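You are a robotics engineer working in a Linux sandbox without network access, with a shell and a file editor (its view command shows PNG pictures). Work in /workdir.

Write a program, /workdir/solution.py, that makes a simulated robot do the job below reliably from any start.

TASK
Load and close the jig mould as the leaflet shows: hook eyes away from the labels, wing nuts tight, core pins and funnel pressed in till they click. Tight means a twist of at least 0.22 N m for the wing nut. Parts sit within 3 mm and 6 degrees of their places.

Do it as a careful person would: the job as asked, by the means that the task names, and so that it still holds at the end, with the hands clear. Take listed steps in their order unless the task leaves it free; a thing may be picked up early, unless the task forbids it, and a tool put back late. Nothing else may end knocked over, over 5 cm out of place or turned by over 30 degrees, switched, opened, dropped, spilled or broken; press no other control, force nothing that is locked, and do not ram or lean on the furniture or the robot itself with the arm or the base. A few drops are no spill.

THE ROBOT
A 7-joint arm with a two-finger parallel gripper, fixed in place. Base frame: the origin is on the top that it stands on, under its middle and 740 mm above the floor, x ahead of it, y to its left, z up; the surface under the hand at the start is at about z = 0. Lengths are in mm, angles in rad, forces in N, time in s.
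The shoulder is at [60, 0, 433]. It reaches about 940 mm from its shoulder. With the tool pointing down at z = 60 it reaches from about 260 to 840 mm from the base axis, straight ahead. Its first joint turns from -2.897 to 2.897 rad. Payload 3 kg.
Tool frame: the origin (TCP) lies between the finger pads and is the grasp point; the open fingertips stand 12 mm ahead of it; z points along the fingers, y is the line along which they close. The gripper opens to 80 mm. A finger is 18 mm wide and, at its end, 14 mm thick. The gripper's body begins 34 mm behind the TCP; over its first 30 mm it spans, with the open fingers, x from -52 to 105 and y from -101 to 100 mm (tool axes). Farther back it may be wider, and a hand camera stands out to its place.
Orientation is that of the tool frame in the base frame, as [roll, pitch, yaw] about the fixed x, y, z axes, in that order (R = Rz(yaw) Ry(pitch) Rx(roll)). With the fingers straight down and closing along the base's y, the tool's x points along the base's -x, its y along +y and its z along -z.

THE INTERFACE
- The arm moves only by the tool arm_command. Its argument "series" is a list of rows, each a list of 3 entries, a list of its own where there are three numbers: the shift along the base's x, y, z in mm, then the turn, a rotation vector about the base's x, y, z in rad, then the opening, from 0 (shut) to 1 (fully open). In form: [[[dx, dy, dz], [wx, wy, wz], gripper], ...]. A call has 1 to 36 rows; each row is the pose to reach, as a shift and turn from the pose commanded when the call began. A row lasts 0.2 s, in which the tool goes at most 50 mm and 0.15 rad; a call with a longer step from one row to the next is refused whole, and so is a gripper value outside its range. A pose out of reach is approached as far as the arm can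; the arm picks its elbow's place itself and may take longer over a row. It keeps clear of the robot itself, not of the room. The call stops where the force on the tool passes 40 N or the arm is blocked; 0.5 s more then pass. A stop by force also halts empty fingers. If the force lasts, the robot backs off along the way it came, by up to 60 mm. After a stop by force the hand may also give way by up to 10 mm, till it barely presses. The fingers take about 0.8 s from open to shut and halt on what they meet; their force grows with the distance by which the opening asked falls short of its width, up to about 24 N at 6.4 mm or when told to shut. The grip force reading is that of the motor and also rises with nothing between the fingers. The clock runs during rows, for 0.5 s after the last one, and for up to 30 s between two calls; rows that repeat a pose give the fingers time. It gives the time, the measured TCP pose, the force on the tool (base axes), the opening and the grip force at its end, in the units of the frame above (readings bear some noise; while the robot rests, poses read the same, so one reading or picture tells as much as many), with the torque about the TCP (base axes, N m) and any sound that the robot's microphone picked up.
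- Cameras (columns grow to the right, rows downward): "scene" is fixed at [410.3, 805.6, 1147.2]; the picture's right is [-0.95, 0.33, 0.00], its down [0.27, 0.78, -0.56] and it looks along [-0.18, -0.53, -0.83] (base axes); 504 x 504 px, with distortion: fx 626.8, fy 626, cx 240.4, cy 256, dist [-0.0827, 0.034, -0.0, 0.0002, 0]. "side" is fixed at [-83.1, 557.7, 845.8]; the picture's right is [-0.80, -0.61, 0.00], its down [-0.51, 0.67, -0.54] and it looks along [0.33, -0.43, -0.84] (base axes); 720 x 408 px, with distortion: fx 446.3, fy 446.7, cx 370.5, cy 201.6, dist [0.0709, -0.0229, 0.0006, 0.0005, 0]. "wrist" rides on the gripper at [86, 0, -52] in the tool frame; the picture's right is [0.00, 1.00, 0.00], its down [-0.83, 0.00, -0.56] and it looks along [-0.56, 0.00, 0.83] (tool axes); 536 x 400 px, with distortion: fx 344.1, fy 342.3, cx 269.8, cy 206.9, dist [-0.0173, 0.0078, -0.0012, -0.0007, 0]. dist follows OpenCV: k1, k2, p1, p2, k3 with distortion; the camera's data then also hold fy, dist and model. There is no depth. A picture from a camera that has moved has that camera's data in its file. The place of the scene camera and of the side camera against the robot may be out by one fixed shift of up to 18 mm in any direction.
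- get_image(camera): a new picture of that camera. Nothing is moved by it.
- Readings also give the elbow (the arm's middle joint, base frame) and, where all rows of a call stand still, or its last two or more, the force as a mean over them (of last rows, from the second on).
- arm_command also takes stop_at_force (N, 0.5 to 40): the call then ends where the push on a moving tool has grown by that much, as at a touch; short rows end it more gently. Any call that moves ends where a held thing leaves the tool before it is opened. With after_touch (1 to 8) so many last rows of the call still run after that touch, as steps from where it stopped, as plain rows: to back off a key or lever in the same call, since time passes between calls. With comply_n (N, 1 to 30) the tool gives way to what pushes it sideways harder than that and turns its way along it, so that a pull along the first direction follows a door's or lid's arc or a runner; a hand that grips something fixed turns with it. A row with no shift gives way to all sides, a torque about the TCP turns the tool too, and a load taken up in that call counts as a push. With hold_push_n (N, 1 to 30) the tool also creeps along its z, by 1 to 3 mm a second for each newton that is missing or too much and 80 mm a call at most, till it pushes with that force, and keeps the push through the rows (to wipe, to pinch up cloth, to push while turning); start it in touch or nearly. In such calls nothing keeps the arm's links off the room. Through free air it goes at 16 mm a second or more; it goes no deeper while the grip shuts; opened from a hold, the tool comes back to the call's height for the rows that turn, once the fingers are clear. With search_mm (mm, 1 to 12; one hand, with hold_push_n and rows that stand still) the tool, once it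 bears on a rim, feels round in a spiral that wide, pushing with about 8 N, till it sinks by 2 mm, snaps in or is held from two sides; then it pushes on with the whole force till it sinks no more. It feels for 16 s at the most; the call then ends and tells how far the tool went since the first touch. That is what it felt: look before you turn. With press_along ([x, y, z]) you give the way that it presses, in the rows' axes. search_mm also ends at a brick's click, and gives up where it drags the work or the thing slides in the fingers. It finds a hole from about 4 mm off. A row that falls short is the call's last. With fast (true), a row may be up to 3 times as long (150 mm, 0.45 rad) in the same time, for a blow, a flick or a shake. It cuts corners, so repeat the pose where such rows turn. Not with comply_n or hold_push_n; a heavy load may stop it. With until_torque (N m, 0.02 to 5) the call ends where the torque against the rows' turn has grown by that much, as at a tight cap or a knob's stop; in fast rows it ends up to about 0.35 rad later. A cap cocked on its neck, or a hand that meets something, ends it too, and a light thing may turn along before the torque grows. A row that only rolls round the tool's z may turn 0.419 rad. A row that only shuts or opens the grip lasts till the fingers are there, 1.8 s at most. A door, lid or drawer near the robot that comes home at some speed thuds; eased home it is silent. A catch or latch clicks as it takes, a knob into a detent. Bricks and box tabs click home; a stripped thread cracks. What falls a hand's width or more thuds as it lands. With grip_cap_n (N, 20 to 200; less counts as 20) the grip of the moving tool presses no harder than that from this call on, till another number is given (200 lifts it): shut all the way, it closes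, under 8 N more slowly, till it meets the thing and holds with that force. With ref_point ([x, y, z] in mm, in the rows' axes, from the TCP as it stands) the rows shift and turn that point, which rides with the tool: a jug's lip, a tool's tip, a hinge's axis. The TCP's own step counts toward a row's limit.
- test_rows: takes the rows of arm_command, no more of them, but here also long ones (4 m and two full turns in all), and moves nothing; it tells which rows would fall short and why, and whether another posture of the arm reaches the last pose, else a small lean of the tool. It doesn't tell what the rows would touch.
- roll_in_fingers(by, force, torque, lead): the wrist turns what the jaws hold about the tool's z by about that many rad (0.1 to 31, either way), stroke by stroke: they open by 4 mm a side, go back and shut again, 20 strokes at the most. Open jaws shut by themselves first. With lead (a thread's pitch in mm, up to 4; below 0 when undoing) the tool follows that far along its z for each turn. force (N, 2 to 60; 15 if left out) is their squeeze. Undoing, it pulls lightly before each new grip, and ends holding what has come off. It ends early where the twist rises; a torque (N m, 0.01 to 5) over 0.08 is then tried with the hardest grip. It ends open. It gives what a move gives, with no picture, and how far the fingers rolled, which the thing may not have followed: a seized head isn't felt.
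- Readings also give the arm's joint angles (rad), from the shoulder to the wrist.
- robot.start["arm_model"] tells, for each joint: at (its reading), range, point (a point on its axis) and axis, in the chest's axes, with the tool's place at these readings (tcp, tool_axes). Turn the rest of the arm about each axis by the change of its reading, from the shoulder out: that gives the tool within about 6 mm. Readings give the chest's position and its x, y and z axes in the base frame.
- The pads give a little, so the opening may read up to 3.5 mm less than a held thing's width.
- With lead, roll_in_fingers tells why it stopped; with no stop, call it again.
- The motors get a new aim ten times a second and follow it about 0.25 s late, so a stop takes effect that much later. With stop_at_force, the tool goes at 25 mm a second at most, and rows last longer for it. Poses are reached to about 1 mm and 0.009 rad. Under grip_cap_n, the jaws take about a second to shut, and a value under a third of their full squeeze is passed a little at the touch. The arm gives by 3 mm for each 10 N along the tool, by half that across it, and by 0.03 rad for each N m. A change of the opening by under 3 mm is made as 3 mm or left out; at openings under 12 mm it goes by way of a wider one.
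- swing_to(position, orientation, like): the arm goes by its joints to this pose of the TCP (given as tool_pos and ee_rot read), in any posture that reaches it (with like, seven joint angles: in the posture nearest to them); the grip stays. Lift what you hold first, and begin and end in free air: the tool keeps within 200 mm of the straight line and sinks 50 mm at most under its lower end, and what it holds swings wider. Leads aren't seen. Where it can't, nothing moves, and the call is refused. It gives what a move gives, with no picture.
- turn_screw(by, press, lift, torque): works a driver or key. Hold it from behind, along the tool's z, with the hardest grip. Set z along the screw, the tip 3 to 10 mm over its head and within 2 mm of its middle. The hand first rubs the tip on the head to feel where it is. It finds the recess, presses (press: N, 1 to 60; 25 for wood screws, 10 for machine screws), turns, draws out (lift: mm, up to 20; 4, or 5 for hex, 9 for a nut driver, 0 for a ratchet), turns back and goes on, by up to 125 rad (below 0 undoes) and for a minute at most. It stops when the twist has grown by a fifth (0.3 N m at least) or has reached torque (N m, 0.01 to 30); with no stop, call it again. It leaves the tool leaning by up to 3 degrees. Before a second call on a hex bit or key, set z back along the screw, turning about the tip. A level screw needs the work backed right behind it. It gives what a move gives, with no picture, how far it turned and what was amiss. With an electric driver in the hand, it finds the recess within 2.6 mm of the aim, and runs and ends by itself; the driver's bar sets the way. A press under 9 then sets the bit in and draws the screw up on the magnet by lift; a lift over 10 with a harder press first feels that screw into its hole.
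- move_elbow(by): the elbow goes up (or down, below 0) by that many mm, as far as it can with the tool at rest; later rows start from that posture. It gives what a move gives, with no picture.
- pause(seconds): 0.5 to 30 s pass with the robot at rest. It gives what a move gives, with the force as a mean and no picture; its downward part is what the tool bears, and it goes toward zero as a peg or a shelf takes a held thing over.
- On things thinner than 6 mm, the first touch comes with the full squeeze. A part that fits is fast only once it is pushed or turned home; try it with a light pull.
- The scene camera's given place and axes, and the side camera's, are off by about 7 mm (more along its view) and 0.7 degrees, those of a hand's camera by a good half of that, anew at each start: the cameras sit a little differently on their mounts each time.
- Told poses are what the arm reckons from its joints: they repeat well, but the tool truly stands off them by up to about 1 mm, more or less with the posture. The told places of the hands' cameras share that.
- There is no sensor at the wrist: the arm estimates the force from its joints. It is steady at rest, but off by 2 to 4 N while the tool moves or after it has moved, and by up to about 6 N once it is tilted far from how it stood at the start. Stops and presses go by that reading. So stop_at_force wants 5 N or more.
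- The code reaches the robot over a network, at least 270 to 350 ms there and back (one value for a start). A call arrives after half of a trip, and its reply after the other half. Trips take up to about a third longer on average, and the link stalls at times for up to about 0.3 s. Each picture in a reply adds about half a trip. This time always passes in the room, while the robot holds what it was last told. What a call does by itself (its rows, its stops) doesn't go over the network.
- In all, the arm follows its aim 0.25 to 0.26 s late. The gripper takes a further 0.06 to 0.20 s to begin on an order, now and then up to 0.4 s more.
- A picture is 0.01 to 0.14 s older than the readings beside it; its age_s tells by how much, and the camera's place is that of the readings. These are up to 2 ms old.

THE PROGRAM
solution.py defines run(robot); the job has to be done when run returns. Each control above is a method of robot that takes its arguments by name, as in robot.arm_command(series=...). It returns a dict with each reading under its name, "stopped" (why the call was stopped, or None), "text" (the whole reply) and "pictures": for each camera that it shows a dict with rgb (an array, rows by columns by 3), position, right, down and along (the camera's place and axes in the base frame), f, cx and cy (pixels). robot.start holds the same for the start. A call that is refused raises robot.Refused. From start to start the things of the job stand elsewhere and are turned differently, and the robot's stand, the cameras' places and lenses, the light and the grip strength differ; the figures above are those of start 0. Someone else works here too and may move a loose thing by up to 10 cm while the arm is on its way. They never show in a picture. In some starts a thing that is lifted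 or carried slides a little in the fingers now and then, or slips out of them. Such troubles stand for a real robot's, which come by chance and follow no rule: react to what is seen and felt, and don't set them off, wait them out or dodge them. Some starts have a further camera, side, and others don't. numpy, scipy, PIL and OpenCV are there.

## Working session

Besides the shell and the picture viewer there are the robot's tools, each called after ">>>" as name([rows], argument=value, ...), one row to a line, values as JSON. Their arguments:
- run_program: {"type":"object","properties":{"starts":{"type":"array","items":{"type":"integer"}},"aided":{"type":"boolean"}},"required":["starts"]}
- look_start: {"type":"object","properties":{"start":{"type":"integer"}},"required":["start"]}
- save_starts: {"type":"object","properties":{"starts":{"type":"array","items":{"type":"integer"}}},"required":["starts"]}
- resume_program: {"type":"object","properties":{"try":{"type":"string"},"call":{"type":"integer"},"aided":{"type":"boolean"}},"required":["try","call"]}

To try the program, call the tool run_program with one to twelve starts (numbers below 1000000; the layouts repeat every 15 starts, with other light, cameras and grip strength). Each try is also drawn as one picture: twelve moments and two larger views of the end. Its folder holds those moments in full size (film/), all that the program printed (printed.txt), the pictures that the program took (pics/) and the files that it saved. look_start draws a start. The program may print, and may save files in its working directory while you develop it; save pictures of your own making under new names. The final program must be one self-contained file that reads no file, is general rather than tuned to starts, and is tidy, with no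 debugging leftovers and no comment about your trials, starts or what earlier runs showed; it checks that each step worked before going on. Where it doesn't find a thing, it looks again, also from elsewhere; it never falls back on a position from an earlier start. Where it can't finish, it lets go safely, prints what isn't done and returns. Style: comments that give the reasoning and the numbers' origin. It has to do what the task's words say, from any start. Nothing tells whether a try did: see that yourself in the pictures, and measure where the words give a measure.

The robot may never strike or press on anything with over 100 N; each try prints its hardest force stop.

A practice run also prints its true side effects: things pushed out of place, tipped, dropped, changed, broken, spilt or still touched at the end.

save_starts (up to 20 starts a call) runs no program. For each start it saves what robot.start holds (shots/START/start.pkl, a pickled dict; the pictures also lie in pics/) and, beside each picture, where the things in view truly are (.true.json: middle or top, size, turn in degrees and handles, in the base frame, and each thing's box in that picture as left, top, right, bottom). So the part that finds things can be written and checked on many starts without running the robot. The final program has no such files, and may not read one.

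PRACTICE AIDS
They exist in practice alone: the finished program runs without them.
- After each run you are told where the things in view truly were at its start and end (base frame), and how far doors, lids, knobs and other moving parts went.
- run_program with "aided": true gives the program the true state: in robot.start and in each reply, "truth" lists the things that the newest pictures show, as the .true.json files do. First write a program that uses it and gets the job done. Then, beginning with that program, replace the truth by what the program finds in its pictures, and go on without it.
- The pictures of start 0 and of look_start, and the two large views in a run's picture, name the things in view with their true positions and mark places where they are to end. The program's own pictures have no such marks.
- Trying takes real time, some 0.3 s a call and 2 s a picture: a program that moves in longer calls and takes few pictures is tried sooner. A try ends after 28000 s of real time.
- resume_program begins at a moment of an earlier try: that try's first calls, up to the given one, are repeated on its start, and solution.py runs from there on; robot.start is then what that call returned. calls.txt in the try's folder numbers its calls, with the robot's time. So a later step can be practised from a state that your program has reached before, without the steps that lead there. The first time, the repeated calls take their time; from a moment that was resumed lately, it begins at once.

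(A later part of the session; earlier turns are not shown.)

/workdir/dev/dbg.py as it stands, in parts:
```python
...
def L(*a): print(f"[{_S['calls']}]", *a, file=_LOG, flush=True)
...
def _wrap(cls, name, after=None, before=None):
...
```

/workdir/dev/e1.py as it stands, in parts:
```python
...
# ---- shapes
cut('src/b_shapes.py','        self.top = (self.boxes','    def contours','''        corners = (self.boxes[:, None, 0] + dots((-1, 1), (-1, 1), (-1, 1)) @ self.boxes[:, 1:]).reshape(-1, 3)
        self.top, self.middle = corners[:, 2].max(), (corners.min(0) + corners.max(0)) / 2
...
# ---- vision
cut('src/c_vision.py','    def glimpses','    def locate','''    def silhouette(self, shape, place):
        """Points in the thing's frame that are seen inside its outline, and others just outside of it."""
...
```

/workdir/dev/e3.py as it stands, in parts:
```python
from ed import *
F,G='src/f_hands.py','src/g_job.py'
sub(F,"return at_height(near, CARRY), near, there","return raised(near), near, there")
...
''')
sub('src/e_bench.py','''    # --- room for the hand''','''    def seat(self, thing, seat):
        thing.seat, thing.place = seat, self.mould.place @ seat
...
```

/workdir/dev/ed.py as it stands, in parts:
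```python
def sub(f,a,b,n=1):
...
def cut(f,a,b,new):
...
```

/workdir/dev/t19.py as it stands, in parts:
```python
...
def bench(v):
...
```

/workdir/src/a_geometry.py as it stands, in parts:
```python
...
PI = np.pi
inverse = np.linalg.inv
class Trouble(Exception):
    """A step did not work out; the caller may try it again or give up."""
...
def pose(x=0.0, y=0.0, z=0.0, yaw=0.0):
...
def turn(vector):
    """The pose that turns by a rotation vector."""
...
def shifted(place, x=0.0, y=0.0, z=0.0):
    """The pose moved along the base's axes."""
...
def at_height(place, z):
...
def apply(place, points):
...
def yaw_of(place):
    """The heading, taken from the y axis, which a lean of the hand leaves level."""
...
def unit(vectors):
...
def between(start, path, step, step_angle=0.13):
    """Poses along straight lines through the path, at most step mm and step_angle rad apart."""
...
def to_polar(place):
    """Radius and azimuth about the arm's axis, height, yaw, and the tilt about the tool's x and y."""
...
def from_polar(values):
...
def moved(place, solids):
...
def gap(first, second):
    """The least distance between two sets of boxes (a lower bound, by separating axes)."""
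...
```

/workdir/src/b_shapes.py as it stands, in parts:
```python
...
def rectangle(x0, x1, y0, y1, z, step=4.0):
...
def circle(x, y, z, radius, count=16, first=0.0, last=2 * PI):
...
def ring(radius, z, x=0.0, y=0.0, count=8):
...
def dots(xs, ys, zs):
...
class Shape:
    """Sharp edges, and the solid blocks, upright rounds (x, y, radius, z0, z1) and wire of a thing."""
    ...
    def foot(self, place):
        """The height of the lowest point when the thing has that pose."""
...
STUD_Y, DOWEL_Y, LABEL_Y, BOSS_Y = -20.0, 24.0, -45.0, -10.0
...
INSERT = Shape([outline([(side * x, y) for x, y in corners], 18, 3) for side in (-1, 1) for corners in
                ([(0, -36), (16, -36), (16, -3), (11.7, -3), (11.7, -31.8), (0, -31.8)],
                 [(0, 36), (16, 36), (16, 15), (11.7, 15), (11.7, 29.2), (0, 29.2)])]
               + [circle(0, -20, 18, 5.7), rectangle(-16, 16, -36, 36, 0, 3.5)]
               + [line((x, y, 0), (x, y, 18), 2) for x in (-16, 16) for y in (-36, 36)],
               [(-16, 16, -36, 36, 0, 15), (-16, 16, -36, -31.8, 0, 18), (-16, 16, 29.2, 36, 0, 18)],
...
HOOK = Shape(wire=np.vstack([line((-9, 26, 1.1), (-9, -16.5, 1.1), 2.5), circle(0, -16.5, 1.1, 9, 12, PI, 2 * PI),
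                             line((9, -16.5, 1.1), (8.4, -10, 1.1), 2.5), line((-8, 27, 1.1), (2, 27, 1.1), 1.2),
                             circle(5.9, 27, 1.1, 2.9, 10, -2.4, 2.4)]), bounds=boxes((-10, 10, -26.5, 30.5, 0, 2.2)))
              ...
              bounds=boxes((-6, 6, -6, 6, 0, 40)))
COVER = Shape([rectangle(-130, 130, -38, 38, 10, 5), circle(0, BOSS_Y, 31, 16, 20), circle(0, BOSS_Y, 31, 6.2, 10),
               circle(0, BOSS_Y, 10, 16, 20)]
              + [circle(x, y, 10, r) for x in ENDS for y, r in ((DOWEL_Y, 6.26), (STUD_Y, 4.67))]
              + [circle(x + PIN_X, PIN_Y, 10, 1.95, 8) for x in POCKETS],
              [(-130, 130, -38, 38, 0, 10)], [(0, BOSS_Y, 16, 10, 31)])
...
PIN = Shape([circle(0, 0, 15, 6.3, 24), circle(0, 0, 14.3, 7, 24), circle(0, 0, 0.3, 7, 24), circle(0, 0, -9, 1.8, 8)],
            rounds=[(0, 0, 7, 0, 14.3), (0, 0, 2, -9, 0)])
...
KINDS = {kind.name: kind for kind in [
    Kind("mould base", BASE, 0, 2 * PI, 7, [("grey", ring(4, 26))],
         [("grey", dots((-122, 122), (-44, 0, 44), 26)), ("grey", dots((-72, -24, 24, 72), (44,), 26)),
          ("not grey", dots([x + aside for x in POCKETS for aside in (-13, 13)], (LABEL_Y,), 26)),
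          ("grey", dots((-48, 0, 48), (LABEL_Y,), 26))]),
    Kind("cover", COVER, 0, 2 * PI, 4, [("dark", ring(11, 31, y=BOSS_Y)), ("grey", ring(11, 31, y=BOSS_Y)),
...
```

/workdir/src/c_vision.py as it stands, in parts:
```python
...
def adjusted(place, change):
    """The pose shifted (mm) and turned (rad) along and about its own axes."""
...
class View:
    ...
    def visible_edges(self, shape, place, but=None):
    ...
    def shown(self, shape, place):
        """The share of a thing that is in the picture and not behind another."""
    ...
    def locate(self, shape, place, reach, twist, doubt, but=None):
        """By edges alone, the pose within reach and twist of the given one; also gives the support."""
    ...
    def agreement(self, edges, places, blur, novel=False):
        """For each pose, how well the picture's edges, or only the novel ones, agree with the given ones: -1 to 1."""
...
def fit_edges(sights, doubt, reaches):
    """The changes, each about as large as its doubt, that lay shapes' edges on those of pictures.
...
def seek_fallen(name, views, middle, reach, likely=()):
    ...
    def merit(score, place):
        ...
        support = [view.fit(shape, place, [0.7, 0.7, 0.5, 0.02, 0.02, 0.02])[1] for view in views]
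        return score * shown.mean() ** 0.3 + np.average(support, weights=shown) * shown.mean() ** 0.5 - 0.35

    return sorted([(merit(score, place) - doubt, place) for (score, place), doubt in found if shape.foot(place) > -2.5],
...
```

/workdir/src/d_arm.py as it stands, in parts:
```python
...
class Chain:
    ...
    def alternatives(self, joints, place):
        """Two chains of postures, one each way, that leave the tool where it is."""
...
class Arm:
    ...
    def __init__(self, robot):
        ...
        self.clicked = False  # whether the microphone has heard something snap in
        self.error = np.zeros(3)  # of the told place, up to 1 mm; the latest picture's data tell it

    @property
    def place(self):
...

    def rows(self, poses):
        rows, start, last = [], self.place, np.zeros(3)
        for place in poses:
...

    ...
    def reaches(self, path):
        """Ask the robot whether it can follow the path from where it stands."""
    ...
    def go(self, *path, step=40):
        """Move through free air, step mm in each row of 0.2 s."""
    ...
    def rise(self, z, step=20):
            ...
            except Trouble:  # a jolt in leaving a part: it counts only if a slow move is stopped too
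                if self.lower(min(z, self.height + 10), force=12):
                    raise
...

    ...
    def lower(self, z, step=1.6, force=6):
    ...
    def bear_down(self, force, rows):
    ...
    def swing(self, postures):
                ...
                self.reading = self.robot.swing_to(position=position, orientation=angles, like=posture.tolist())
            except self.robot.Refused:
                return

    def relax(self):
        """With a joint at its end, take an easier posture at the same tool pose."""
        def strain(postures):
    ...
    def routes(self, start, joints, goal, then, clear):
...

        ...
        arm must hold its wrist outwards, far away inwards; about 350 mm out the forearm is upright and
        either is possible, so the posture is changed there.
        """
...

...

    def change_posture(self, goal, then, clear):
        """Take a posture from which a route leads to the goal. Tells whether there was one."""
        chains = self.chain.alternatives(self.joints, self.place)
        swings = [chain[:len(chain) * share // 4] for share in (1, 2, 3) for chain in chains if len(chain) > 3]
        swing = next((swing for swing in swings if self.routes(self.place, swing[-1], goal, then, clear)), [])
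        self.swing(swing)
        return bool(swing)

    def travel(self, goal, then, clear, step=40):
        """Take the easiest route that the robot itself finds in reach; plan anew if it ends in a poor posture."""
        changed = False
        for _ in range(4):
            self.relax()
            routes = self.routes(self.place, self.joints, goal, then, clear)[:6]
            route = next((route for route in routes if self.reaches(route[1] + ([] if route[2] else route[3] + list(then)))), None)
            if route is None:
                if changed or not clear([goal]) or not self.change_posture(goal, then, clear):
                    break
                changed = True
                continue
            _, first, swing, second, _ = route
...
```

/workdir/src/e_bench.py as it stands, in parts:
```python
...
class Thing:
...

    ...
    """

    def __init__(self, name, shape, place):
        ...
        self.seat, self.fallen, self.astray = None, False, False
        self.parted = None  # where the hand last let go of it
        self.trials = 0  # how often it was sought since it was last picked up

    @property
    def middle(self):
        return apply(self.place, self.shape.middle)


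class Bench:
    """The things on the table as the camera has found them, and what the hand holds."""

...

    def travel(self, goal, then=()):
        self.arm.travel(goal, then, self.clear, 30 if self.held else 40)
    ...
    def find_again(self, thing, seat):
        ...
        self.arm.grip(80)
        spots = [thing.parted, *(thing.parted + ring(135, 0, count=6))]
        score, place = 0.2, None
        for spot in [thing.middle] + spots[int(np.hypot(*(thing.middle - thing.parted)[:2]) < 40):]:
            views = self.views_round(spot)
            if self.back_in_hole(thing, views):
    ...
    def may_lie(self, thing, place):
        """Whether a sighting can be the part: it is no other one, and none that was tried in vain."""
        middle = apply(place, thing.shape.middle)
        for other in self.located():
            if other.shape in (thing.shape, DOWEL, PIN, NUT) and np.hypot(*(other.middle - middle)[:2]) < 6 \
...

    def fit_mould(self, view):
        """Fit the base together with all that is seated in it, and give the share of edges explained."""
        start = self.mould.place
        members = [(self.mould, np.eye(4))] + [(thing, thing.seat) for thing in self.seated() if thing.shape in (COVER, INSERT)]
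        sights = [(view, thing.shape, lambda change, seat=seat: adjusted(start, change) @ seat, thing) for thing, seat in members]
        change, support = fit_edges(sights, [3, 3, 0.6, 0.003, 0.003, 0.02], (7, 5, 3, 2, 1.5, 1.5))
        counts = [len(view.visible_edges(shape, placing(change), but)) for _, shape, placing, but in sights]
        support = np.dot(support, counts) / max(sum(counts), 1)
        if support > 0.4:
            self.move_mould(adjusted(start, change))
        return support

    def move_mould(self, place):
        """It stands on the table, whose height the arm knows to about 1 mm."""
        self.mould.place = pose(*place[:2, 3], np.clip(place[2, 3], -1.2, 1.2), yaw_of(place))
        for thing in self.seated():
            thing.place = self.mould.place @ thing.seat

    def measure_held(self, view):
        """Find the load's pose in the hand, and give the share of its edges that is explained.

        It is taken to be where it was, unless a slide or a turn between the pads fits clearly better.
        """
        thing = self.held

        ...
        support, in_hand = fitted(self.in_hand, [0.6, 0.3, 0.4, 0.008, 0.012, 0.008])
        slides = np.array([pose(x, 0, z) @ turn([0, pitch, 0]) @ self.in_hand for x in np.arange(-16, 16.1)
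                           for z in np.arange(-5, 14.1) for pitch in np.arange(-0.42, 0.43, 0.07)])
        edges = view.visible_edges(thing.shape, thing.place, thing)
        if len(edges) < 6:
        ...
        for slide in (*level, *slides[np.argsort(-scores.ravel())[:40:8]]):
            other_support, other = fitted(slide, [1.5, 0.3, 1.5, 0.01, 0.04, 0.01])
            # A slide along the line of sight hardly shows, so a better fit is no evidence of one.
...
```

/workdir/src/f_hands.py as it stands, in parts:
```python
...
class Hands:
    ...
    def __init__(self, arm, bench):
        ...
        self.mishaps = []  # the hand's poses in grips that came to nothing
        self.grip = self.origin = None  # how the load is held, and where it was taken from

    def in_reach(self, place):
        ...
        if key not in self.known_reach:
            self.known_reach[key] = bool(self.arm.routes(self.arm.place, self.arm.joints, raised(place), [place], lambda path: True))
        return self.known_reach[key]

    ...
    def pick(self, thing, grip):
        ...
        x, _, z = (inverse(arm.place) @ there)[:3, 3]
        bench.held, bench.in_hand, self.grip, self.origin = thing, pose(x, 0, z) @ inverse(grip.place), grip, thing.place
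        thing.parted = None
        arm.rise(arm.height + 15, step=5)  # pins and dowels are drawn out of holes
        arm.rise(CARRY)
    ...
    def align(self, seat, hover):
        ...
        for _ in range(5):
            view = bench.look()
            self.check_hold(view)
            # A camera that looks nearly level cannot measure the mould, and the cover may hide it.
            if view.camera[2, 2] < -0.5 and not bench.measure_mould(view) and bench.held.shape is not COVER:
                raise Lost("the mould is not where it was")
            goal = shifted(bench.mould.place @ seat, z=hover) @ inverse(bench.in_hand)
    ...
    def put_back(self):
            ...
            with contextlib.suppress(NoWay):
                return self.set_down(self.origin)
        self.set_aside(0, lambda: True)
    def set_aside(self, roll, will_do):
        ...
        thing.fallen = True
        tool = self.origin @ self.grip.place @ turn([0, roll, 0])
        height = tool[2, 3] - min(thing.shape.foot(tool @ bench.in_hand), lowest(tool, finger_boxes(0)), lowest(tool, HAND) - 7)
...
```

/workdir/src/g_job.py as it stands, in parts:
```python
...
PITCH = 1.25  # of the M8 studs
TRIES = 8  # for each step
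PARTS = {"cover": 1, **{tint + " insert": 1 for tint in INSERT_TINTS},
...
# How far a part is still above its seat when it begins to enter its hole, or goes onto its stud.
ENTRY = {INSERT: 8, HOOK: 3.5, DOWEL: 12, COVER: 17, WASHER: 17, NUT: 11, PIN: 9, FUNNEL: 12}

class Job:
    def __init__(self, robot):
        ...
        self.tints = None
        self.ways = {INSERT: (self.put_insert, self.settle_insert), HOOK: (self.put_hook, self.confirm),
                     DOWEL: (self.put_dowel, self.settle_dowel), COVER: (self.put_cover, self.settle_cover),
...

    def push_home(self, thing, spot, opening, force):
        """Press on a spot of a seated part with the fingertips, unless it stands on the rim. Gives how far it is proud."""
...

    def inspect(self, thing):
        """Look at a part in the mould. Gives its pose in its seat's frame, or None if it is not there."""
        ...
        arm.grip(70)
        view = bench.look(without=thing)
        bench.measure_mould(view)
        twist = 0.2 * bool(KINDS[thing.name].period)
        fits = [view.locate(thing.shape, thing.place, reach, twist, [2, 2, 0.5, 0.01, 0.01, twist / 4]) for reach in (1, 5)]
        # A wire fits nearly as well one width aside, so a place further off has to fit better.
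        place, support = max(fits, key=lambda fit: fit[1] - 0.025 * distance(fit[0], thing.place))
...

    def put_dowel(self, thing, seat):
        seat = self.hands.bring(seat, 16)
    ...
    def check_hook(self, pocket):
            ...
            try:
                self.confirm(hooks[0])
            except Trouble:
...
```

```bash
cd /workdir && cat dev/t42.py; cat dev/dbg.py; cat dev/ed.py; cat dev/build.sh; cat dev/ev.sh; cat dev/lg.sh; ls runs 2>/dev/null | tail; ls
```

```text
from vz import *
import re,sys,collections
from multiprocessing import Pool
BASE_FOOT=Shape([rectangle(-130,130,-52,52,0,6)],BASE.blocks)
COVER_FOOT=Shape([rectangle(-130,130,-38,38,0,5)],COVER.blocks)
def bench_of(v):
    b=Bench(None,None); b.things=v.th; b.mould=next(t for t in v.th if t.shape is BASE); b.held=v.held; return b
def fit2(b,view,feet,grid,zs=1.0,extra=()):
    start=shifted(b.mould.place,z=-(1-zs)*b.mould.place[2,3])
    members=[(BASE,b.mould,np.eye(4))]+[(t.shape,t,t.seat) for t in b.seated() if t.shape in (COVER,INSERT,*extra)]
    if feet: members+=[({BASE:BASE_FOOT,COVER:COVER_FOOT}[s],t,seat) for s,t,seat in members if s in feet]
    if grid:
        E=[]
        for s,t,seat in members:
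            e=view.visible_edges(s,start@seat,t); E.append(np.c_[apply(seat,e[:,:3]),e[:,3:]@seat[:3,:3].T])
        E=np.vstack(E)
        if len(E)>5:
            pivot=E[:,:3].mean(0)*(1,1,0)
            sh=dots(np.arange(-6,6.1,.75),np.arange(-6,6.1,.75),0)
            places=np.array([start@pose(*pivot+s_,yaw)@pose(*-pivot) for s_ in sh for yaw in (-.015,0,.015)])
            sc=view.agreement(E[::len(E)//150+1],places,1.5)-0.004*np.repeat(np.linalg.norm(sh,axis=1),3)
            start=places[sc.argmax()]
    sights=[(view,s,lambda c,seat=seat: adjusted(start,c)@seat,t) for s,t,seat in members]
    change,support=fit_edges(sights,[3,3,.6,.003,.003,.02],(4,3,2,1.5,1.5) if grid else (7,5,3,2,1.5,1.5))
    counts=[len(view.visible_edges(s,p(change),t)) for _,s,p,t in sights]
    return adjusted(start,change),np.dot(support,counts)/max(sum(counts),1)
VAR=dict(old=((),0),feet=((BASE,COVER),0),grid=((),1),both=((BASE,COVER),1),cov=((COVER,),1))
def one(a):
    run,n=a; v=ld(run,n); b=bench_of(v)
    t=[t for t in v.c['truth'] if t['name']=='mould base']
    if not t: return None
    T=pose(*t[0]['centre'][:2],0,np.radians(t[0]['yaw'])); rec=b.mould.place
    poi=apply(inverse(T),v.tool[:3,3])*(1,1,0)+(0,0,45)
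    rng=np.random.default_rng(n); out={}
    offs=[T@pose(*rng.normal(size=2)*2,rng.uniform(-.6,.6),rng.normal()*.008) for _ in range(3)]+[rec]
    for k,(feet,grid) in VAR.items():
        r=[]
        for o in offs:
            b.move_mould(o); p,s=fit2(b,v,feet,grid); r.append([*(apply(p,poi)-apply(T,poi)),s])
        out[k]=np.array(r)
    return run,n,bool(b.seated('cover')),v.held.name if v.held else '',out
if __name__=='__main__':
    A=[]
    for d in sorted(glob.glob('/workdir/runs/049*')):
        run=os.path.basename(d); ns=sorted({int(m) for m in re.findall(r' v(\d+) mould',open(d+'/log.txt').read())})
        ns=[n for n in ns if ld(run,n).tool[2,3]<200] if 0 else ns
        A+=[(run,n) for n in ns[::3]]
    print(len(A))
    with Pool(2) as p: R=[r for r in p.map(one,A) if r]
    pickle.dump(R,open('/workdir/dev/t42.pk','wb'))
    for cov in (0,1):
        for k in VAR:
            X=np.array([r[4][k] for r in R if r[2]==cov]); spread=np.linalg.norm(X[:,:,:2]-np.median(X[:,:,:2],1)[:,None],axis=2)
            e=np.linalg.norm(X[:,:,:2],axis=2)
            print(cov,k,len(X),'spread>0.8',(spread>.8).mean().round(3),'err rms',np.sqrt((e**2).mean()).round(2),'>3',(e>3).mean().round(3),'z',X[:,:,2].mean().round(2),X[:,:,2].std().round(2),'sup',np.percentile(X[:,:,3],[2,10,50]).round(2))


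# ---- development only
import pickle as _pk, time as _tm, functools as _ft, traceback as _tb
np.set_printoptions(precision=2, suppress=True, linewidth=200)
_LOG = open('log.txt', 'w'); _S = dict(n=0, calls=0, truth=[], job=None, t0=_tm.process_time(), w0=_tm.time())
def L(*a): print(f"[{_S['calls']}]", *a, file=_LOG, flush=True)
def P6(T): return np.r_[T[:3, 3], np.degrees(Rotation.from_matrix(T[:3, :3]).as_euler('xyz'))].round(1)
_TN = {'mould base': 'mould base', 'cover': 'mould cover', 'hook': 'heavy jig hook', 'dowel': 'dowel pin', 'washer': 'thick washer', 'wing nut': 'wing nut'}
_H = {'mould base': 31.5, 'cover': 15.8, 'hook': 1.1, 'dowel': 20, 'washer': 4, 'wing nut': 10.5}
def vs(thing):
    c = apply(thing.place, [0, 0, _H.get(thing.name, 9)])
    T = [t for t in _S['truth'] if t['name'] == _TN.get(thing.name, 'cavity insert' if 'insert' in thing.name else '')]
    if not T: return ''
    t = min(T, key=lambda t: np.linalg.norm(c - t['centre']))
    return f"err {(c - t['centre']).round(1)} {np.degrees(wrapped(yaw_of(thing.place) - np.radians(t['yaw']))) if thing.name in KINDS and KINDS[thing.name].period else 0:.1f}"
class _Robot:
    def __init__(s, r): s.r = r; s.start = r.start; s.Refused = r.Refused
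    def __getattr__(s, name):
        f = getattr(s.r, name)
        def call(**k):
            _S['calls'] += 1; r = f(**k)
            if r.get('truth'): _S['truth'] = r['truth']
            if name == 'arm_command':
                o = {a: b for a, b in k.items() if a not in ('series', 'press_along')}
                x = [w for w in ('heard', 'left the tool', 'out of reach') if w in r['text']]
                if o.keys() - {'until_torque'} or x or r['stopped'] or np.hypot(*r['force'][:2]) > 10:
                    L('   cmd', o, 'z', round(r['tool_pos'][2] + _S['job'].arm.error[2], 1), 'F', r['force'], 'T', r['torque'][2], 'w', r['width'], (r['stopped'] or '')[:60], *[r['text'][r['text'].index(w):][:30].split('\n')[0] for w in x])
                if 'left the tool' in r['text'] and _S['job'].bench.held: L('!! DROP', _S['job'].bench.held.name, 'at', r['tool_pos'], 't', r['time_s'], r['text'][r['text'].find('heard'):][:60] if 'heard' in r['text'] else '')
            if name == 'swing_to': L('   swing', r['joint angles'])
            if name == 'test_rows' and 'short' in r['text'] and TESTS: L('   test', len(k['series']), r['text'][:330].replace('\n', ' '))
            return r
        return call
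def _wrap(cls, name, after=None, before=None):
    f = getattr(cls, name)
    @_ft.wraps(f)
    def g(self, *a, **k):
        if before: before(self, *a, **k)
        r = f(self, *a, **k)
        if after: after(self, r, *a, **k)
        return r
    setattr(cls, name, g)
def _look(b, v, without=None):
    _S['n'] += 1
    c = dict(v.picture, tool=v.tool, width=v.opening, mount=b.mount, wood=b.wood, truth=_S['truth'], call=_S['calls'], in_hand=b.in_hand,
             things=[(t.name, t.place, t.seat, t is b.held, t is without or t.astray) for t in b.things])
    _pk.dump(c, open(f"v{_S['n']:03d}.pkl", 'wb'))
_wrap(Bench, 'look', _look)
def _survey(b, r, wanted):
    L('survey', len(b.views), 'views; mount', P6(inverse(TOLD_MOUNT) @ b.mount), 'strangers', len(b.strangers), 'cpu', round(_tm.process_time() - _S['t0']))
    L('   ', '; '.join(f"{t.name} {t.place[0,3]:.0f},{t.place[1,3]:.0f},{np.degrees(yaw_of(t.place)):.0f}" for t in b.things if t.seat is None))
_wrap(Bench, 'survey', _survey)
_wrap(Bench, 'measure', lambda b, r, t, *a: L(f" v{_S['n']} measure", t.name, r, vs(t)))
_wrap(Bench, 'fit_mould', lambda b, r, v: L(f" v{_S['n']} mould", round(r, 2), b.mould.place[:3, 3], round(np.degrees(yaw_of(b.mould.place)), 2)))
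_wrap(Bench, 'measure_held', lambda b, r, v: L(f" v{_S['n']} held", round(r, 2), P6(b.in_hand @ _S['job'].hands.grip.place), vs(b.held)))
_wrap(Hands, 'pick', lambda h, r, t, g: L(' picked', t.name, P6(g.place), 'w', h.arm.width, 'q', h.arm.joints))
_wrap(Hands, 'let_go', None, lambda h, s, m: L(' let go at', round(h.above(s), 1)))
_wrap(Job, 'push_home', lambda j, r, *a: L(' pushed', round(r, 1), j.arm.clicked))
_wrap(Job, 'inspect', lambda j, r, t: L(f" v{_S['n']} inspect", None if r is None else P6(r), vs(t)))
_wrap(Job, 'measure_nut', lambda j, r, t: L(f" v{_S['n']} nut gap", round(r, 2), round(np.degrees(yaw_of(t.place))), vs(t)))
_wrap(Job, 'leave_nut', lambda j, r, t, a: L(f" stroke {(a - yaw_of(j.arm.place) + .3) % (2 * PI) - .3:.1f} borne {r:.2f} w {_S['w']}"), lambda j, *a: _S.update(w=j.arm.width))
_wrap(Hands, 'draw_mould', None, lambda h, g, n: L(' draw to', g))
_wrap(Hands, 'put_back', None, lambda h: L(' put back'))
_wrap(Job, 'wrist_range', lambda j, r: L(' range', np.array(r)))
_wrap(Bench, 'follow', lambda b, r, t, *a: L(f" v{_S['n']} follow", t.name, P6(t.place), vs(t)))
_wrap(Hands, 'slide', lambda h, r, t, s, *a: L(' slid', t.name, np.array(s), r), lambda h, t, s, *a: L(' slide', t.name, P6(t.place), np.array(s)))
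_SH = {k: v for k, v in globals().items() if isinstance(v, Shape)}
class _P(_pk.Pickler):
    def persistent_id(s, o):
        if isinstance(o, Shape): return next(k for k, v in _SH.items() if v is o)
        if isinstance(o, _Robot): return 'robot'
        if isinstance(o, View): return 'view'
        if isinstance(o, (Job, Arm, Bench, Hands)): return type(o).__name__
        if isinstance(o, (Thing, Chain, Grip)):
            if id(o) in s.seen: return ('ref', id(o))
            s.seen[id(o)] = o; return ('obj', id(o), type(o).__name__, o.__dict__)
def _save(job, k):
    with open(f'state_{k:02d}.pk', 'wb') as f:
        p = _P(f); p.seen = {}
        p.dump(dict(step=k, call=_S['calls'], n=_S['n'], parts=[{a: b for a, b in o.__dict__.items() if a != 'reading'} for o in (job, job.arm, job.bench, job.hands)]))
def _load(job, robot):
    import io, base64, zlib
    seen = {}
    class U(_pk.Unpickler):
        def persistent_load(s, i):
            if isinstance(i, str): return {**_SH, 'robot': robot, 'view': None, 'Job': job, 'Arm': job.arm, 'Bench': job.bench, 'Hands': job.hands}[i]
            if i[0] == 'obj':
                seen[i[1]] = o = object.__new__(globals()[i[2]]); o.__dict__.update(i[3])
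            return seen[i[1]]
    d = U(io.BytesIO(zlib.decompress(base64.b64decode(STATE)))).load()
    for o, p in zip((job, job.arm, job.bench, job.hands), d['parts']): o.__dict__.update(p)
    job.bench.views = []; _S.update(calls=d['call'], n=d['n']); return d['step']
_wrap(Bench, 'find_again', lambda b, r, t, s: L(f" v{_S['n']} refound", t.name, P6(t.place), vs(t), 'cpu', round(_tm.process_time() - _S['t0'])), lambda b, t, s: L(f" v{_S['n']} seek", t.name, t.middle))
_wrap(Hands, 'set_aside', None, lambda h, roll, w: L(' set aside', roll))
_wrap(Hands, 'set_down', None, lambda h, p: L(' set down', P6(p)))
_wrap(Hands, 'close_on', lambda h, r, t, g, *a: L(' closed', t.name, 'w', h.arm.width, 'of', g.width))
_steps = Job.steps
def _logged(job):
    first = _load(job, job.arm.robot) if STATE else 0
    S = [(k, s) for k, s in enumerate(_steps(job))][first:STOP]
    _S['todo'] = [(k, s[0]) for k, s in S if k not in SKIP]
    return [s for k, s in S if k not in SKIP]
Job.steps = _logged
_persist = Job.persist
def _go_on(job, *a):
    k, name = _S['todo'].pop(0); _save(job, k); _S['k'] = k
    L('==', k, name, 't', job.arm.reading['time_s'], 'cpu', round(_tm.process_time() - _S['t0']), 'wall', round(_tm.time() - _S['w0']), _tm.strftime('%H:%M') if k < 1 else '')
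    if not GO_ON: return _persist(job, *a)
    try: _persist(job, *a)
    except Exception as e:
        L('!! FAILED', repr(e), _tb.format_exc()[-500:] if not isinstance(e, Trouble) else '')
        try: job.empty_hand()
        except Exception as e: L('!! FAILED to empty', repr(e)); job.bench.held = None
Job.persist = _go_on
_chain = Chain.__init__
Chain.__init__ = lambda c, start: None if STATE else _chain(c, start)
_wrap(Job, '__init__', lambda j, r, *a: _S.update(job=j))
_run, _print = run, print
def print(*a, **k):
    if 'file' in k: _print(*a, **k)
    elif _S['job'] and _S['calls'] and isinstance(_S['job'].arm.robot, _Robot): L('!!', *a)
    else: _print(*a, **k)
def run(robot):
    try: _run(_Robot(robot))
    except Exception: print(_tb.format_exc()[-1200:])
    L('== end t', _S['job'].arm.reading['time_s'], 'cpu', round(_tm.process_time() - _S['t0']), 'wall', round(_tm.time() - _S['w0']))
STOP, STATE, SKIP, TESTS, GO_ON = None, None, (), False, False
# drops put in on purpose, to practise the recovery (development only)
INJECT = 0
import random as _rd
_bring = Hands.bring
_seek = seek_fallen
def seek_fallen(*a):
    r = _seek(*a); L('   seen', *[f"{s:.2f}@{apply(p, KINDS[a[0]].shape.middle).round()}" for s, p in r[:3]]); return r
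def _dropping(h, seat, hover):
    arm, bench = h.arm, h.bench
    if 'rng' not in _S:
        _S['rng'] = _rd.Random(int(arm.robot.start['pictures']['wrist']['rgb'].sum()))
        _S['drops'] = set(INJECT if isinstance(INJECT, tuple) else [_S['rng'].choice(g) for g in INJECT] if INJECT else ())
    rng = _S['rng']
    if _S['k'] not in _S['drops']: return _bring(h, seat, hover)
    _S['drops'].remove(_S['k'])
    there = h.seat_options(bench.held.shape, seat, inverse(bench.in_hand))[0][2]
    a, b = to_polar(arm.place), to_polar(raised(there)); b[3] = a[3] + wrapped(b[3] - a[3])
    f = rng.choice(WHERE); p = a + (b - a) * f
    if f < 0:
        low = shifted(h.origin @ h.grip.place, z=19); arm.go(at_height(low, arm.height), low, step=15)
        arm.reading = arm.robot.arm_command(series=[[[0, 0, 8. * k], [0, 0, 0], min(1., (arm.width + 8) / 80)] for k in range(1, 5)]); arm.opening = arm.width
        L('!! INJECTED', bench.held.name, 'lift', arm.place[:2, 3].round()); raise Trouble('injected')
    if bench.held.shape is not COVER and rng.random() < .3: p[5] = rng.choice([.6, -.35]); p[2] += 10
    if f > .99: p[0] += rng.uniform(-10, 30); p[1] += rng.uniform(-.12, .12)
    with contextlib.suppress(NoWay): bench.travel(from_polar(p))
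    d = rng.choice([5, 15, 30]) * unit(np.array([rng.uniform(-1, 1), rng.uniform(-1, 1)]) * .2 + unit((there - from_polar(a))[:2, 3]))
    with contextlib.suppress(Trouble): arm.go(shifted(arm.place, *-2 * d))
    rows = [[[*(d * k).tolist(), 0.], [0, 0, 0], 0. if k < 2 else min(1., (arm.width + 14) / 80)] for k in range(1, 5)]
    arm.reading = arm.robot.arm_command(series=rows); arm.opening = arm.width
    L('!! INJECTED', bench.held.name, 'f', f, arm.place[:2, 3].round(), 'lean', round(p[5], 2))
    raise Trouble('injected')
Hands.bring = _dropping
WHERE = (-1, -1, -1, 0, .25, .5, .7, .85, 1.)
import warnings; warnings.simplefilter('ignore')
def sub(f,a,b,n=1):
    f='/workdir/'+f; s=open(f).read(); assert s.count(a)>=1,(f,a); open(f,'w').write(s.replace(a,b) if n==0 else s.replace(a,b,n))
def cut(f,a,b,new):
    f='/workdir/'+f; s=open(f).read(); i=s.index(a); j=s.index(b,i+1) if b else len(s); open(f,'w').write(s[:i]+new+s[j:])
#!/bin/bash
cd /workdir; cat src/*.py "$@" > solution.py
#!/bin/bash
# ev.sh prefix : events of each run
cd /workdir; for d in runs/$1*; do echo "## $d $(grep '==' $d/log.txt | tail -1)"; grep '==\|!!' $d/log.txt | awk '/==/{s=$3} /!!/{print "  s" s, $0}' | sed 's/!! //; s/Trying again: //; s/; the commanded pose.*//' | cut -c1-${W:-130}; done
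#!/bin/bash
# lg.sh [run prefix] : compact log
cd /workdir; d=$(ls -d runs/$1* | tail -1); echo $d
sed -e 's/stopped in row \([0-9]*\): the force on the tool changed.*/TOUCH\1/; s/stopped in row \([0-9]*\): the force on the tool passed.*/LIMIT\1/; s/stop_at_force/sf/; s/hold_push_n/hp/; s/[{}'"'"']//g; s/  */ /g; s/\[ /[/g; s/ \]/]/g' $d/log.txt | cut -c1-${W:-150}
048_start127
048_start128
049_start135
049_start137
049_start139
049_start140
049_start141
049_start142
049_start143
049_start145
dev
log.txt
pics
runs
shots
solution.py
src
start0
view
```

```bash
cd /workdir && cat dev/t48.py; cat dev/t47.py; cat dev/vz.py; cat dev/off.py; cat dev/res.sh; du -sh runs; df -h /workdir | tail -1
```

```text
from off import *
import inspect,textwrap
from multiprocessing import Pool
j=job_of('049_start139',4); b,h,a=j.bench,j.hands,j.arm
src=textwrap.dedent(inspect.getsource(Arm.routes))
def variant(new):
    g=dict(S.__dict__); exec(src.replace('for radius in (350, 270):',new),g); return g['routes']
V={'now':Arm.routes,'230':variant('for radius in (350, 270, 220):'),'only':variant('for radius in (330, 220):')}
SOL=np.vstack([HAND,finger_boxes(80)])
clear=lambda path: all(gap(moved(p,SOL),STAND)>2 for p in between(path[0],path,40))
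def walk(seed):
    rng=np.random.default_rng(seed); P,q=a.place,a.joints; out=[]
    for k in range(14):
        az=rng.uniform(-1.3,1.3); g=from_polar([rng.choice([rng.uniform(170,330),rng.uniform(225,600)]),az,rng.choice([115,140]),rng.uniform(-PI,PI),0,rng.choice([0,0,0,.3,-.35,.84])])
        if not clear([g]): continue
        r=Arm.routes(a,P,q,g,[],clear)
        if not r: continue
        P,q=g,r[0][-1]; hub=from_polar([350,az,CARRY,az,0,0]); res=[]
        for f in V.values():
            t=time.process_time(); res.append(bool(f(a,P,q,hub,[at_height(hub,330)],clear)))
            if not res[-1]:
                ch=a.chain.alternatives(q,P); sw=[c[:len(c)*s//4] for s in (1,2,3) for c in ch if len(c)>3]
                res[-1]=.5*any(f(a,P,s[-1],hub,[at_height(hub,330)],clear) for s in sw)
        out.append((to_polar(P),q,res))
    return out
if __name__=='__main__':
    with Pool(2) as p: R=sum(p.map(walk,range(16)),[])
    pickle.dump(R,open('t48.pk','wb'))
    X=np.array([r[2] for r in R],float); print(len(R),(X==0).mean(0),(X==.5).mean(0))
    for r in R:
        if min(r[2])==0: print(np.r_[r[0][[0,2]],wrapped(r[0][3]-r[0][1]),r[0][5]],r[1],r[2])
from off import *
j=job_of('049_start139',4); b,h,a=j.bench,j.hands,j.arm
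n=max(int(f[-7:-4]) for f in glob.glob('/workdir/runs/049_start139/v*.pkl')); v=ld('049_start139',n); print(n,P6(v.tool),to_polar(v.tool))
q,_=a.chain.follow([0.286,0.52,-0.511,2.335,-2.498,-0.421,-0.899],[v.tool]*6); print(q,_)
here=to_polar(v.tool); az=here[1]
for yawrel in (0,PI):
  for r in (270,310,350,400):
    for way in (0,1):
        there=np.r_[r,az,CARRY,az+yawrel,0,0]; c=wrapped(there[3]-here[3]); there[3]=here[3]+c-way*2*PI*np.sign(c)
        e,s=a.chain.follow(q[0],arc(here,there)); up=between(from_polar(there),[at_height(from_polar(there),330)],40); e2,s2=a.chain.follow(e[0],up)
        print(round(yawrel,1),r,way,e[0],s,e2[0],s2)
for r in (270,310,350):
  for sh in (0,.25,.5):
    mid=np.r_[r,az,128,here[3]+sh*wrapped(az-here[3]),0,0]; e,s=a.chain.follow(q[0],arc(here,mid)); ch=a.chain.alternatives(e[0],from_polar(mid)); print(r,sh,e[0],s,[len(c) for c in ch],[c[-1] for c in ch if c])
import os,sys,pickle,glob,time; sys.path.insert(0,'/workdir')
import solution as S
from solution import *
np.set_printoptions(precision=2,suppress=True,linewidth=180)
NOM=np.eye(4); NOM[:3,:3]=np.array([[0,1,0],[-.827,0,-.5622],[-.5622,0,.827]]).T; NOM[:3,3]=[86.2,0,-51.9]
def told(c):
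    T=np.eye(4); u,_,v=np.linalg.svd(np.array([c['right'],c['down'],c['along']]).T); T[:3,:3]=u@v; T[:3,3]=c['position']; return T
def read(c):
    T=pose(*c['tool_pos']); T[:3,:3]=Rotation.from_euler('xyz',c['ee_rot']).as_matrix(); return T
_W={}
def woodof(d,v):
    if d not in _W:
        F=sorted(glob.glob(d+'/t?.pkl')) or sorted(glob.glob('/workdir/runs/005_start0/[wni]*.pkl'))
        _W[d]=np.median(np.concatenate([chroma(np.log(pickle.load(open(f,'rb'))['rgb'][::4,::4]+14.)).reshape(-1,2) for f in F]),0)
    return _W[d]
def load(f,mount=None,src='cam'):
    c=pickle.load(open(f,'rb'))
    if 'pictures' in c: c=c['pictures']['wrist']
    v=View(c,told(c)@inverse(NOM) if src=='cam' else read(c),c.get('width',80),NOM if mount is None else mount,None); v.name=f; v.wood=woodof(os.path.dirname(f),v); return v
def truths(d):
    T={}
    for f in glob.glob(d+'/*.pkl'):
        for t in pickle.load(open(f,'rb')).get('truth') or []: T[(t['name'],tuple(t['centre'][:2]))]=t
    return list(T.values())
def tpose(t,z=None): return pose(*t['centre'][:2],t['foot_top_z'][0] if z is None else z,np.radians(t['yaw']))
def P6(T): return np.r_[T[:3,3],np.degrees(Rotation.from_matrix(T[:3,:3]).as_euler('xyz'))]
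def draw(v,items,k=3,crop=True,pad=14,text=None):
    im=cv2.resize(v.picture['rgb'][:,:,::-1],None,fx=k,fy=k,interpolation=cv2.INTER_CUBIC); im=(255*(im/255.)**0.7).astype(np.uint8); U=[]
    for shape,place in items:
        e=v.visible_edges(shape,place,next((t for t in v.things if t.place is place),None)); uv=v.pixels(apply(place,e[:,:3])); U.append(uv)
        for a,b in uv: cv2.circle(im,(int((a+.5)*k),int((b+.5)*k)),1,(0,255,0),-1)
    U=np.vstack(U) if U else []
    if crop and len(U):
        lo=np.clip(U.min(0)-pad,0,[535,399])*k; hi=np.clip(U.max(0)+pad,0,[535,399])*k; im=im[int(lo[1]):int(hi[1])+1,int(lo[0]):int(hi[0])+1].copy()
    if text: cv2.putText(im,text,(2,12),0,.42,(0,255,255))
    return im
def tile(ims,out='/workdir/view/m1.png',W=1900):
    rows=[];cur=[];w=0
    for im in ims:
        im=im[:,:W]
        if w+im.shape[1]>W: rows.append(cur);cur=[];w=0
        cur.append(im);w+=im.shape[1]
    rows.append(cur); o=[]
    for r in rows:
        h=max(i.shape[0] for i in r); x=np.hstack([np.pad(i,((0,h-i.shape[0]),(0,0),(0,0))) for i in r]); o.append(np.pad(x,((0,2),(0,W-x.shape[1]),(0,0))))
    cv2.imwrite(out,np.vstack(o))
DIRS=sorted(glob.glob('/workdir/runs/029*')+glob.glob('/workdir/runs/031*'))
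SHAPES={'rack':RACK,'holder':HOLDER,**{k:v.shape for k,v in KINDS.items()}}
def ld(run,n):
    f=glob.glob(f'/workdir/runs/{run}*/v{n:03d}.pkl')[0]; c=pickle.load(open(f,'rb'))
    th=[]
    for name,place,seat,held,wo in c['things']:
        t=Thing(name,SHAPES[name],place); t.seat=seat; t.held=held; t.wo=wo; th.append(t)
    v=View(c,c['tool'],c['width'],c['mount'],c['wood'],[t for t in th if not t.wo]); v.th=th; v.c=c
    v.held=next((t for t in th if t.held),None); v.wo=next((t for t in th if t.wo),None); return v
"""offline job from a saved state, with a robot that only follows the chain model"""
from vz import *
import zlib,base64
class R:
    class Refused(Exception): pass
    start=dict(width=80.)
    def test_rows(s,series): return dict(text='')
def job_of(run,step):
    f=glob.glob(f'/workdir/runs/{run}*/state_{step:02d}.pk')[0]
    S.STATE=base64.b64encode(zlib.compress(open(f,'rb').read())); r=R(); j=Job(r); S._load(j,r)
    T=hand(400,0,CARRY,0); ch=j.arm.chain
    st=pickle.load(open('/workdir/shots/0/start.pkl','rb')); p0=read(st)
    q,_=ch.follow(st['joint angles'],arc(to_polar(p0),to_polar(T)))
    j.arm.reading=dict(tool_pos=T[:3,3],ee_rot=Rotation.from_matrix(T[:3,:3]).as_euler('xyz'),width=80.,time_s=0,force=[0,0,0]); j.arm.reading['joint angles']=q[0]; j.arm.error=np.zeros(3)
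    return j
def top(j,extra=(),k=.9,text=''):
    im=np.full((int(1150*k),int(900*k),3),255,np.uint8); px=lambda p:(int((p[0]+120)*k),int((420-p[1])*k))
    def bx(B,col):
        for m,a,b,c in B:
            P=np.array([px(m+i*a+l*b+n*c) for i in(-1,1) for l in(-1,1) for n in(-1,1)]); cv2.polylines(im,[cv2.convexHull(P)],True,col,1)
    bx(STAND,(170,170,170)); bx(j.bench.strangers,(200,200,255))
    for t in j.bench.things: bx(moved(t.place,t.shape.boxes),(0,0,0))
    for B in extra: bx(B,(0,0,255))
    cv2.putText(im,text,(3,14),0,.5,0); return im
#!/bin/bash
# usage: res.sh rundir step [extra python line]   -> builds solution.py for resume and prints the call number
cd /workdir; f=$(ls -d runs/$1* | head -1); st=$(find $f -name "state_$(printf %02d $2).pk")
dev/build.sh dev/dbg.py
python - "$st" >> solution.py <<'P'
import sys,zlib,base64
print('STATE =',repr(base64.b64encode(zlib.compress(open(sys.argv[1],'rb').read())).decode()))
P
echo "$3" >> solution.py; echo $f; grep -h "== $2 " $(find $f -name log.txt)
6.7G	runs
/dev/vda        252G  8.2G   73G  11% /
```

```bash
cd /workdir && cp -r src dev/src_bak_049 && cat > dev/p1.py <<'EOF'
from ed import *
# ---- arm
A='src/d_arm.py'
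sub(A,'''        self.error = np.zeros(3)  # of the told place, up to 1 mm; the latest picture's data tell it
''','''        self.error = np.zeros(3)  # of the told place, up to 1 mm; the latest picture's data tell it
        self.at_ease = self.place, self.joints  # as it stands at the start, no joint is near its end
''')
sub(A,'''    def rows(self, poses):
''','''    @property
    def dropped(self):
        """Whether the last call ended because the load slipped out."""
        return "left the tool" in self.reading["text"]

    def rows(self, poses):
''')
sub(A,"                if self.lower(min(z, self.height + 10), force=12):","                if self.dropped or self.lower(min(z, self.height + 10), force=12):")
sub(A,'''            except self.robot.Refused:
                return
''','''            except self.robot.Refused:
                return
            if self.dropped:
                raise Trouble("the load has slipped out")
''')
sub(A,"for radius in (350, 270):","for radius in (350, 270, 220):")
sub(A,'''either is possible, so the posture is changed there.''','''either is possible, so the posture is changed there, or further in if the wrist cannot come so far.''')
cut(A,"    def change_posture(","    def travel(",'''    def change_posture(self, goal, then, clear):
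        """Take a posture from which a route leads to the goal, here or on a spot near by. Tells whether there was one."""
        chains = self.chain.alternatives(self.joints, self.place)
        for swing in [chain[:len(chain) * share // 4] for share in (1, 2, 3) for chain in chains if len(chain) > 3]:
            if self.routes(self.place, swing[-1], goal, then, clear):
                self.swing(swing)
                return True
        _, azimuth, z = to_polar(self.place)[:3]
        if self.routes(*self.at_ease, goal, then, lambda path: True):
            for radius, yaw in ((250, PI), (300, PI / 2), (300, -PI / 2), (400, 0)):
                station = from_polar([radius, azimuth, z, azimuth + yaw, 0, 0])
                for _, first, swing, second, end in self.routes(self.place, self.joints, station, [], clear)[:2]:
                    if self.routes(station, end, goal, then, clear) and self.reaches(first):
                        self.go(*first)
                        self.swing(swing)
                        self.go(*second)
                        return True
        return False

''')
# ---- shapes
B='src/b_shapes.py'
sub(B,'''COVER = Shape([rectangle(-130, 130, -38, 38, 10, 5), circle(0, BOSS_Y, 31, 16, 20), circle(0, BOSS_Y, 31, 6.2, 10),
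               circle(0, BOSS_Y, 10, 16, 20)]
''','''COVER = Shape([rectangle(-130, 130, -38, 38, z, 5) for z in (0, 10)]
              + [circle(0, BOSS_Y, 31, 16, 20), circle(0, BOSS_Y, 31, 6.2, 10), circle(0, BOSS_Y, 10, 16, 20)]
''')
# ---- vision
C='src/c_vision.py'
sub(C,'''        return score * shown.mean() ** 0.3 + np.average(support, weights=shown) * shown.mean() ** 0.5 - 0.35
''','''        worth = score * shown.mean() ** 0.3 + np.average(support, weights=shown) * shown.mean() ** 0.5 - 0.35
        if shape is HOOK:  # seen edge on, it is one line, and that fits any long edge
            worth *= min(1, 2 * np.mean([abs(place[:3, 2] @ unit((view.camera - place)[:3, 3])) for view in views]))
        return worth
''')
# ---- bench
E='src/e_bench.py'
sub(E,'''        self.parted = None  # where the hand last let go of it
''','''        self.origin, self.parted = place, None  # where the hand last took it, and where it lost it
''')
cut(E,"        spots = [thing.parted, *(thing.parted + ring","            views = self.views_round(spot)",'''        spots = [thing.middle, thing.parted, apply(thing.origin, thing.shape.middle), *(thing.parted + ring(135, 0, count=6))]
        score, place, seen = 0.2, None, []
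        for spot in spots:
            if any(np.hypot(*(spot - other)[:2]) < 40 for other in seen):
                continue
            seen.append(spot)
''')
sub(E,'''        """Whether a sighting can be the part: it is no other one, and none that was tried in vain."""
        middle = apply(place, thing.shape.middle)
''','''        """Whether a sighting can be the part: it rests on something, is no other part, and was not tried in vain."""
        middle, bearers = apply(place, thing.shape.middle), np.vstack([self.obstacles(thing)[len(STAND):], self.strangers])
        if thing.shape.foot(place) > 8 and gap(moved(place, thing.shape.boxes), bearers) > 6:
            return False
''')
cut(E,"    def fit_mould(self, view):","    def move_mould(",'''    def fit_mould(self, view):
        """Fit the base together with all that is seated in it, and give the share of edges explained.

        Among so many parallel edges a fit goes astray from 2 mm off, so it begins with the best pose on a lattice.
        """
        members = [(self.mould, np.eye(4))] + [(thing, thing.seat) for thing in self.seated() if thing.shape in (COVER, INSERT)]
        edges = np.vstack([np.c_[apply(seat, part[:, :3]), part[:, 3:] @ seat[:3, :3].T] for thing, seat in members
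                           for part in [view.visible_edges(thing.shape, thing.place, thing)]])
        if len(edges) < 6:
            return 0.0
        pivot, steps = edges[:, :3].mean(0) * (1, 1, 0), np.arange(-6, 6.1, 0.75)
        moves = dots(steps, steps, np.linspace(-0.03, 0.03, 5))
        places = self.mould.place @ pose(*pivot) @ np.array([pose(x, y, 0, yaw) for x, y, yaw in moves]) @ pose(*-pivot)
        scores = view.agreement(edges[::len(edges) // 150 + 1], places, 1.5)
        start = places[np.argmax(scores - 0.004 * np.linalg.norm(moves * (1, 1, 100), axis=1))]
        sights = [(view, thing.shape, lambda change, seat=seat: adjusted(start, change) @ seat, thing) for thing, seat in members]
        change, support = fit_edges(sights, [3, 3, 0.6, 0.003, 0.003, 0.02], (4, 3, 2, 1.5, 1.5))
        counts = [len(view.visible_edges(shape, placing(change), but)) for _, shape, placing, but in sights]
        support = np.dot(support, counts) / max(sum(counts), 1)
        if support > 0.4:
            self.move_mould(adjusted(start, change))
        return support

''')
sub(E,'''        slides = np.array([pose(x, 0, z) @ turn([0, pitch, 0]) @ self.in_hand for x in np.arange(-16, 16.1)
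                           for z in np.arange(-5, 14.1) for pitch in np.arange(-0.42, 0.43, 0.07)])
''','''        # A hook is held at the very tips: it cannot slide far along the fingers and still be there.
        depths, depth_doubt = (np.arange(-1, 2.1), 0.4) if thing.shape is HOOK else (np.arange(-5, 14.1), 1.5)
        slides = np.array([pose(x, 0, z) @ turn([0, pitch, 0]) @ self.in_hand for x in np.arange(-16, 16.1)
                           for z in depths for pitch in np.arange(-0.42, 0.43, 0.07)])
''')
sub(E,"fitted(slide, [1.5, 0.3, 1.5, 0.01, 0.04, 0.01])","fitted(slide, [1.5, 0.3, depth_doubt, 0.01, 0.04, 0.01])")
# ---- hands
F='src/f_hands.py'
sub(F,'''        self.grip = self.origin = None  # how the load is held, and where it was taken from
''','''        self.grip = None  # how the load is held
''')
sub(F,'''            self.known_reach[key] = bool(self.arm.routes(self.arm.place, self.arm.joints, raised(place), [place], lambda path: True))
''','''            self.known_reach[key] = any(self.arm.routes(*start, raised(place), [place], lambda path: True)
                                        for start in ((self.arm.place, self.arm.joints), self.arm.at_ease))
''')
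sub(F,'''        bench.held, bench.in_hand, self.grip, self.origin = thing, pose(x, 0, z) @ inverse(grip.place), grip, thing.place
        thing.parted = None
''','''        bench.held, bench.in_hand, self.grip = thing, pose(x, 0, z) @ inverse(grip.place), grip
        thing.origin, thing.parted = thing.place, None
''')
sub(F,"return self.set_down(self.origin)","return self.set_down(bench.held.origin)")
sub(F,"tool = self.origin @ self.grip.place","tool = thing.origin @ self.grip.place")
# ---- job
G='src/g_job.py'
sub(G,"TRIES = 8 ","TRIES = 10 ")
sub(G,"NUT: 11, PIN","NUT: 9.7, PIN")
sub(G,"HOOK: (self.put_hook, self.confirm)","HOOK: (self.put_hook, self.settle_hook)")
cut(G,"    def push_home(","    def inspect(",'''    @contextlib.contextmanager
    def touching(self, thing, spot, opening):
        """Rest the fingertips on a spot of a seated part for a while. Yields a function that tells how far it is proud."""
        arm, lead = self.arm, ENTRY[thing.shape] + 4
        top = apply(thing.place, spot) + (0, 0, 12)
        arm.rise(top[2] + lead)
        arm.grip(opening)
        over = self.hands.stand_over(top + (0, 0, lead), lead)
        arm.go(at_height(over, arm.height), over, step=15)
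        arm.lower(top[2] - 3, step=1.3)
        yield lambda: arm.height - top[2]
        arm.ease()
        arm.rise(arm.height + 25, step=12)

    def push_home(self, thing, spot, opening, force):
        """Press on a spot of a seated part, unless it stands on the rim. Gives how far it is proud."""
        with self.touching(thing, spot, opening) as proud:
            if proud() < ENTRY[thing.shape] - 1.5:
                self.arm.bear_down(force, 7)
            return proud()

''')
sub(G,'''        view = bench.look(without=thing)
        bench.measure_mould(view)
        twist = 0.2 * bool(KINDS[thing.name].period)
        fits = [view.locate(thing.shape, thing.place, reach, twist, [2, 2, 0.5, 0.01, 0.01, twist / 4]) for reach in (1, 5)]
''','''        view = bench.look()
        bench.measure_mould(view)
        twist = 0.2 * bool(KINDS[thing.name].period)
        fits = [view.locate(thing.shape, thing.place, reach, twist, [2, 2, 0.5, 0.01, 0.01, twist / 4], thing) for reach in (1, 5)]
''')
sub(G,'''    def put_dowel(''','''    def settle_hook(self, thing):
        """A hook that is a little off lies on the rim, 2 mm proud, which is better felt than seen.

        The fingertips then draw it towards its recess: once it drops in, they glide on over it.
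        """
        arm, ends = self.arm, np.array([(0, 26, 2.6), (0, -21, 2.6)])
        for _ in range(4):
            off, heights = self.inspect(thing), []
            if off is None or np.linalg.norm(off[:3, 3]) > 8 or abs(yaw_of(off)) > 0.25:
                break
            for end in ends:
                with self.touching(thing, end, 0) as proud:
                    arm.press(9, 3)
                    heights.append(proud())
            if np.ptp(heights) < 1 and max(heights) < 1.5:
                if np.linalg.norm(off[:3, 3]) < 4:
                    return
                continue
            end = ends[np.argmax(heights)]
            back = apply(thing.place, end)[:2] - apply(thing.place @ off, end)[:2]
            with self.touching(thing, end, 0):
                arm.press(9, 3)
                arm.press(9, 0, between(arm.place, [shifted(arm.place, *back + 3 * unit(back))], 1.5))
        self.confirm(thing)

    def put_dowel(''')
sub(G,"                self.confirm(hooks[0])","                self.settle_hook(hooks[0])")
# ---- dbg
D='dev/dbg.py'
sub(D,"h.origin @ h.grip.place","bench.held.origin @ h.grip.place")
sub(D,"_wrap(Job, 'inspect'","""_touching = Job.touching
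@contextlib.contextmanager
def _touch(j, t, s, o):
    with _touching(j, t, s, o) as p:
        a = p(); yield p
        if t.shape is HOOK: L(' touched', s, round(a, 1), round(p(), 1), j.arm.reading['force'])
Job.touching = _touch
_wrap(Job, 'inspect'""")
EOF
cd dev && python p1.py && cd .. && grep -n "return proud()" -B6 src/g_job.py | head -20; grep -n "\.origin" src/*.py
```

```text
144-
145-    def push_home(self, thing, spot, opening, force):
146-        """Press on a spot of a seated part, unless it stands on the rim. Gives how far it is proud."""
147-        with self.touching(thing, spot, opening) as proud:
148-            if proud() < ENTRY[thing.shape] - 1.5:
149-                self.arm.bear_down(force, 7)
150:            return proud()
src/e_bench.py:34:        self.origin, self.parted = place, None  # where the hand last took it, and where it lost it
src/e_bench.py:316:        spots = [thing.middle, thing.parted, apply(thing.origin, thing.shape.middle), *(thing.parted + ring(135, 0, count=6))]
src/f_hands.py:321:        thing.origin, thing.parted = thing.place, None
src/f_hands.py:408:                return self.set_down(bench.held.origin)
src/f_hands.py:415:        tool = thing.origin @ self.grip.place @ turn([0, roll, 0])
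```

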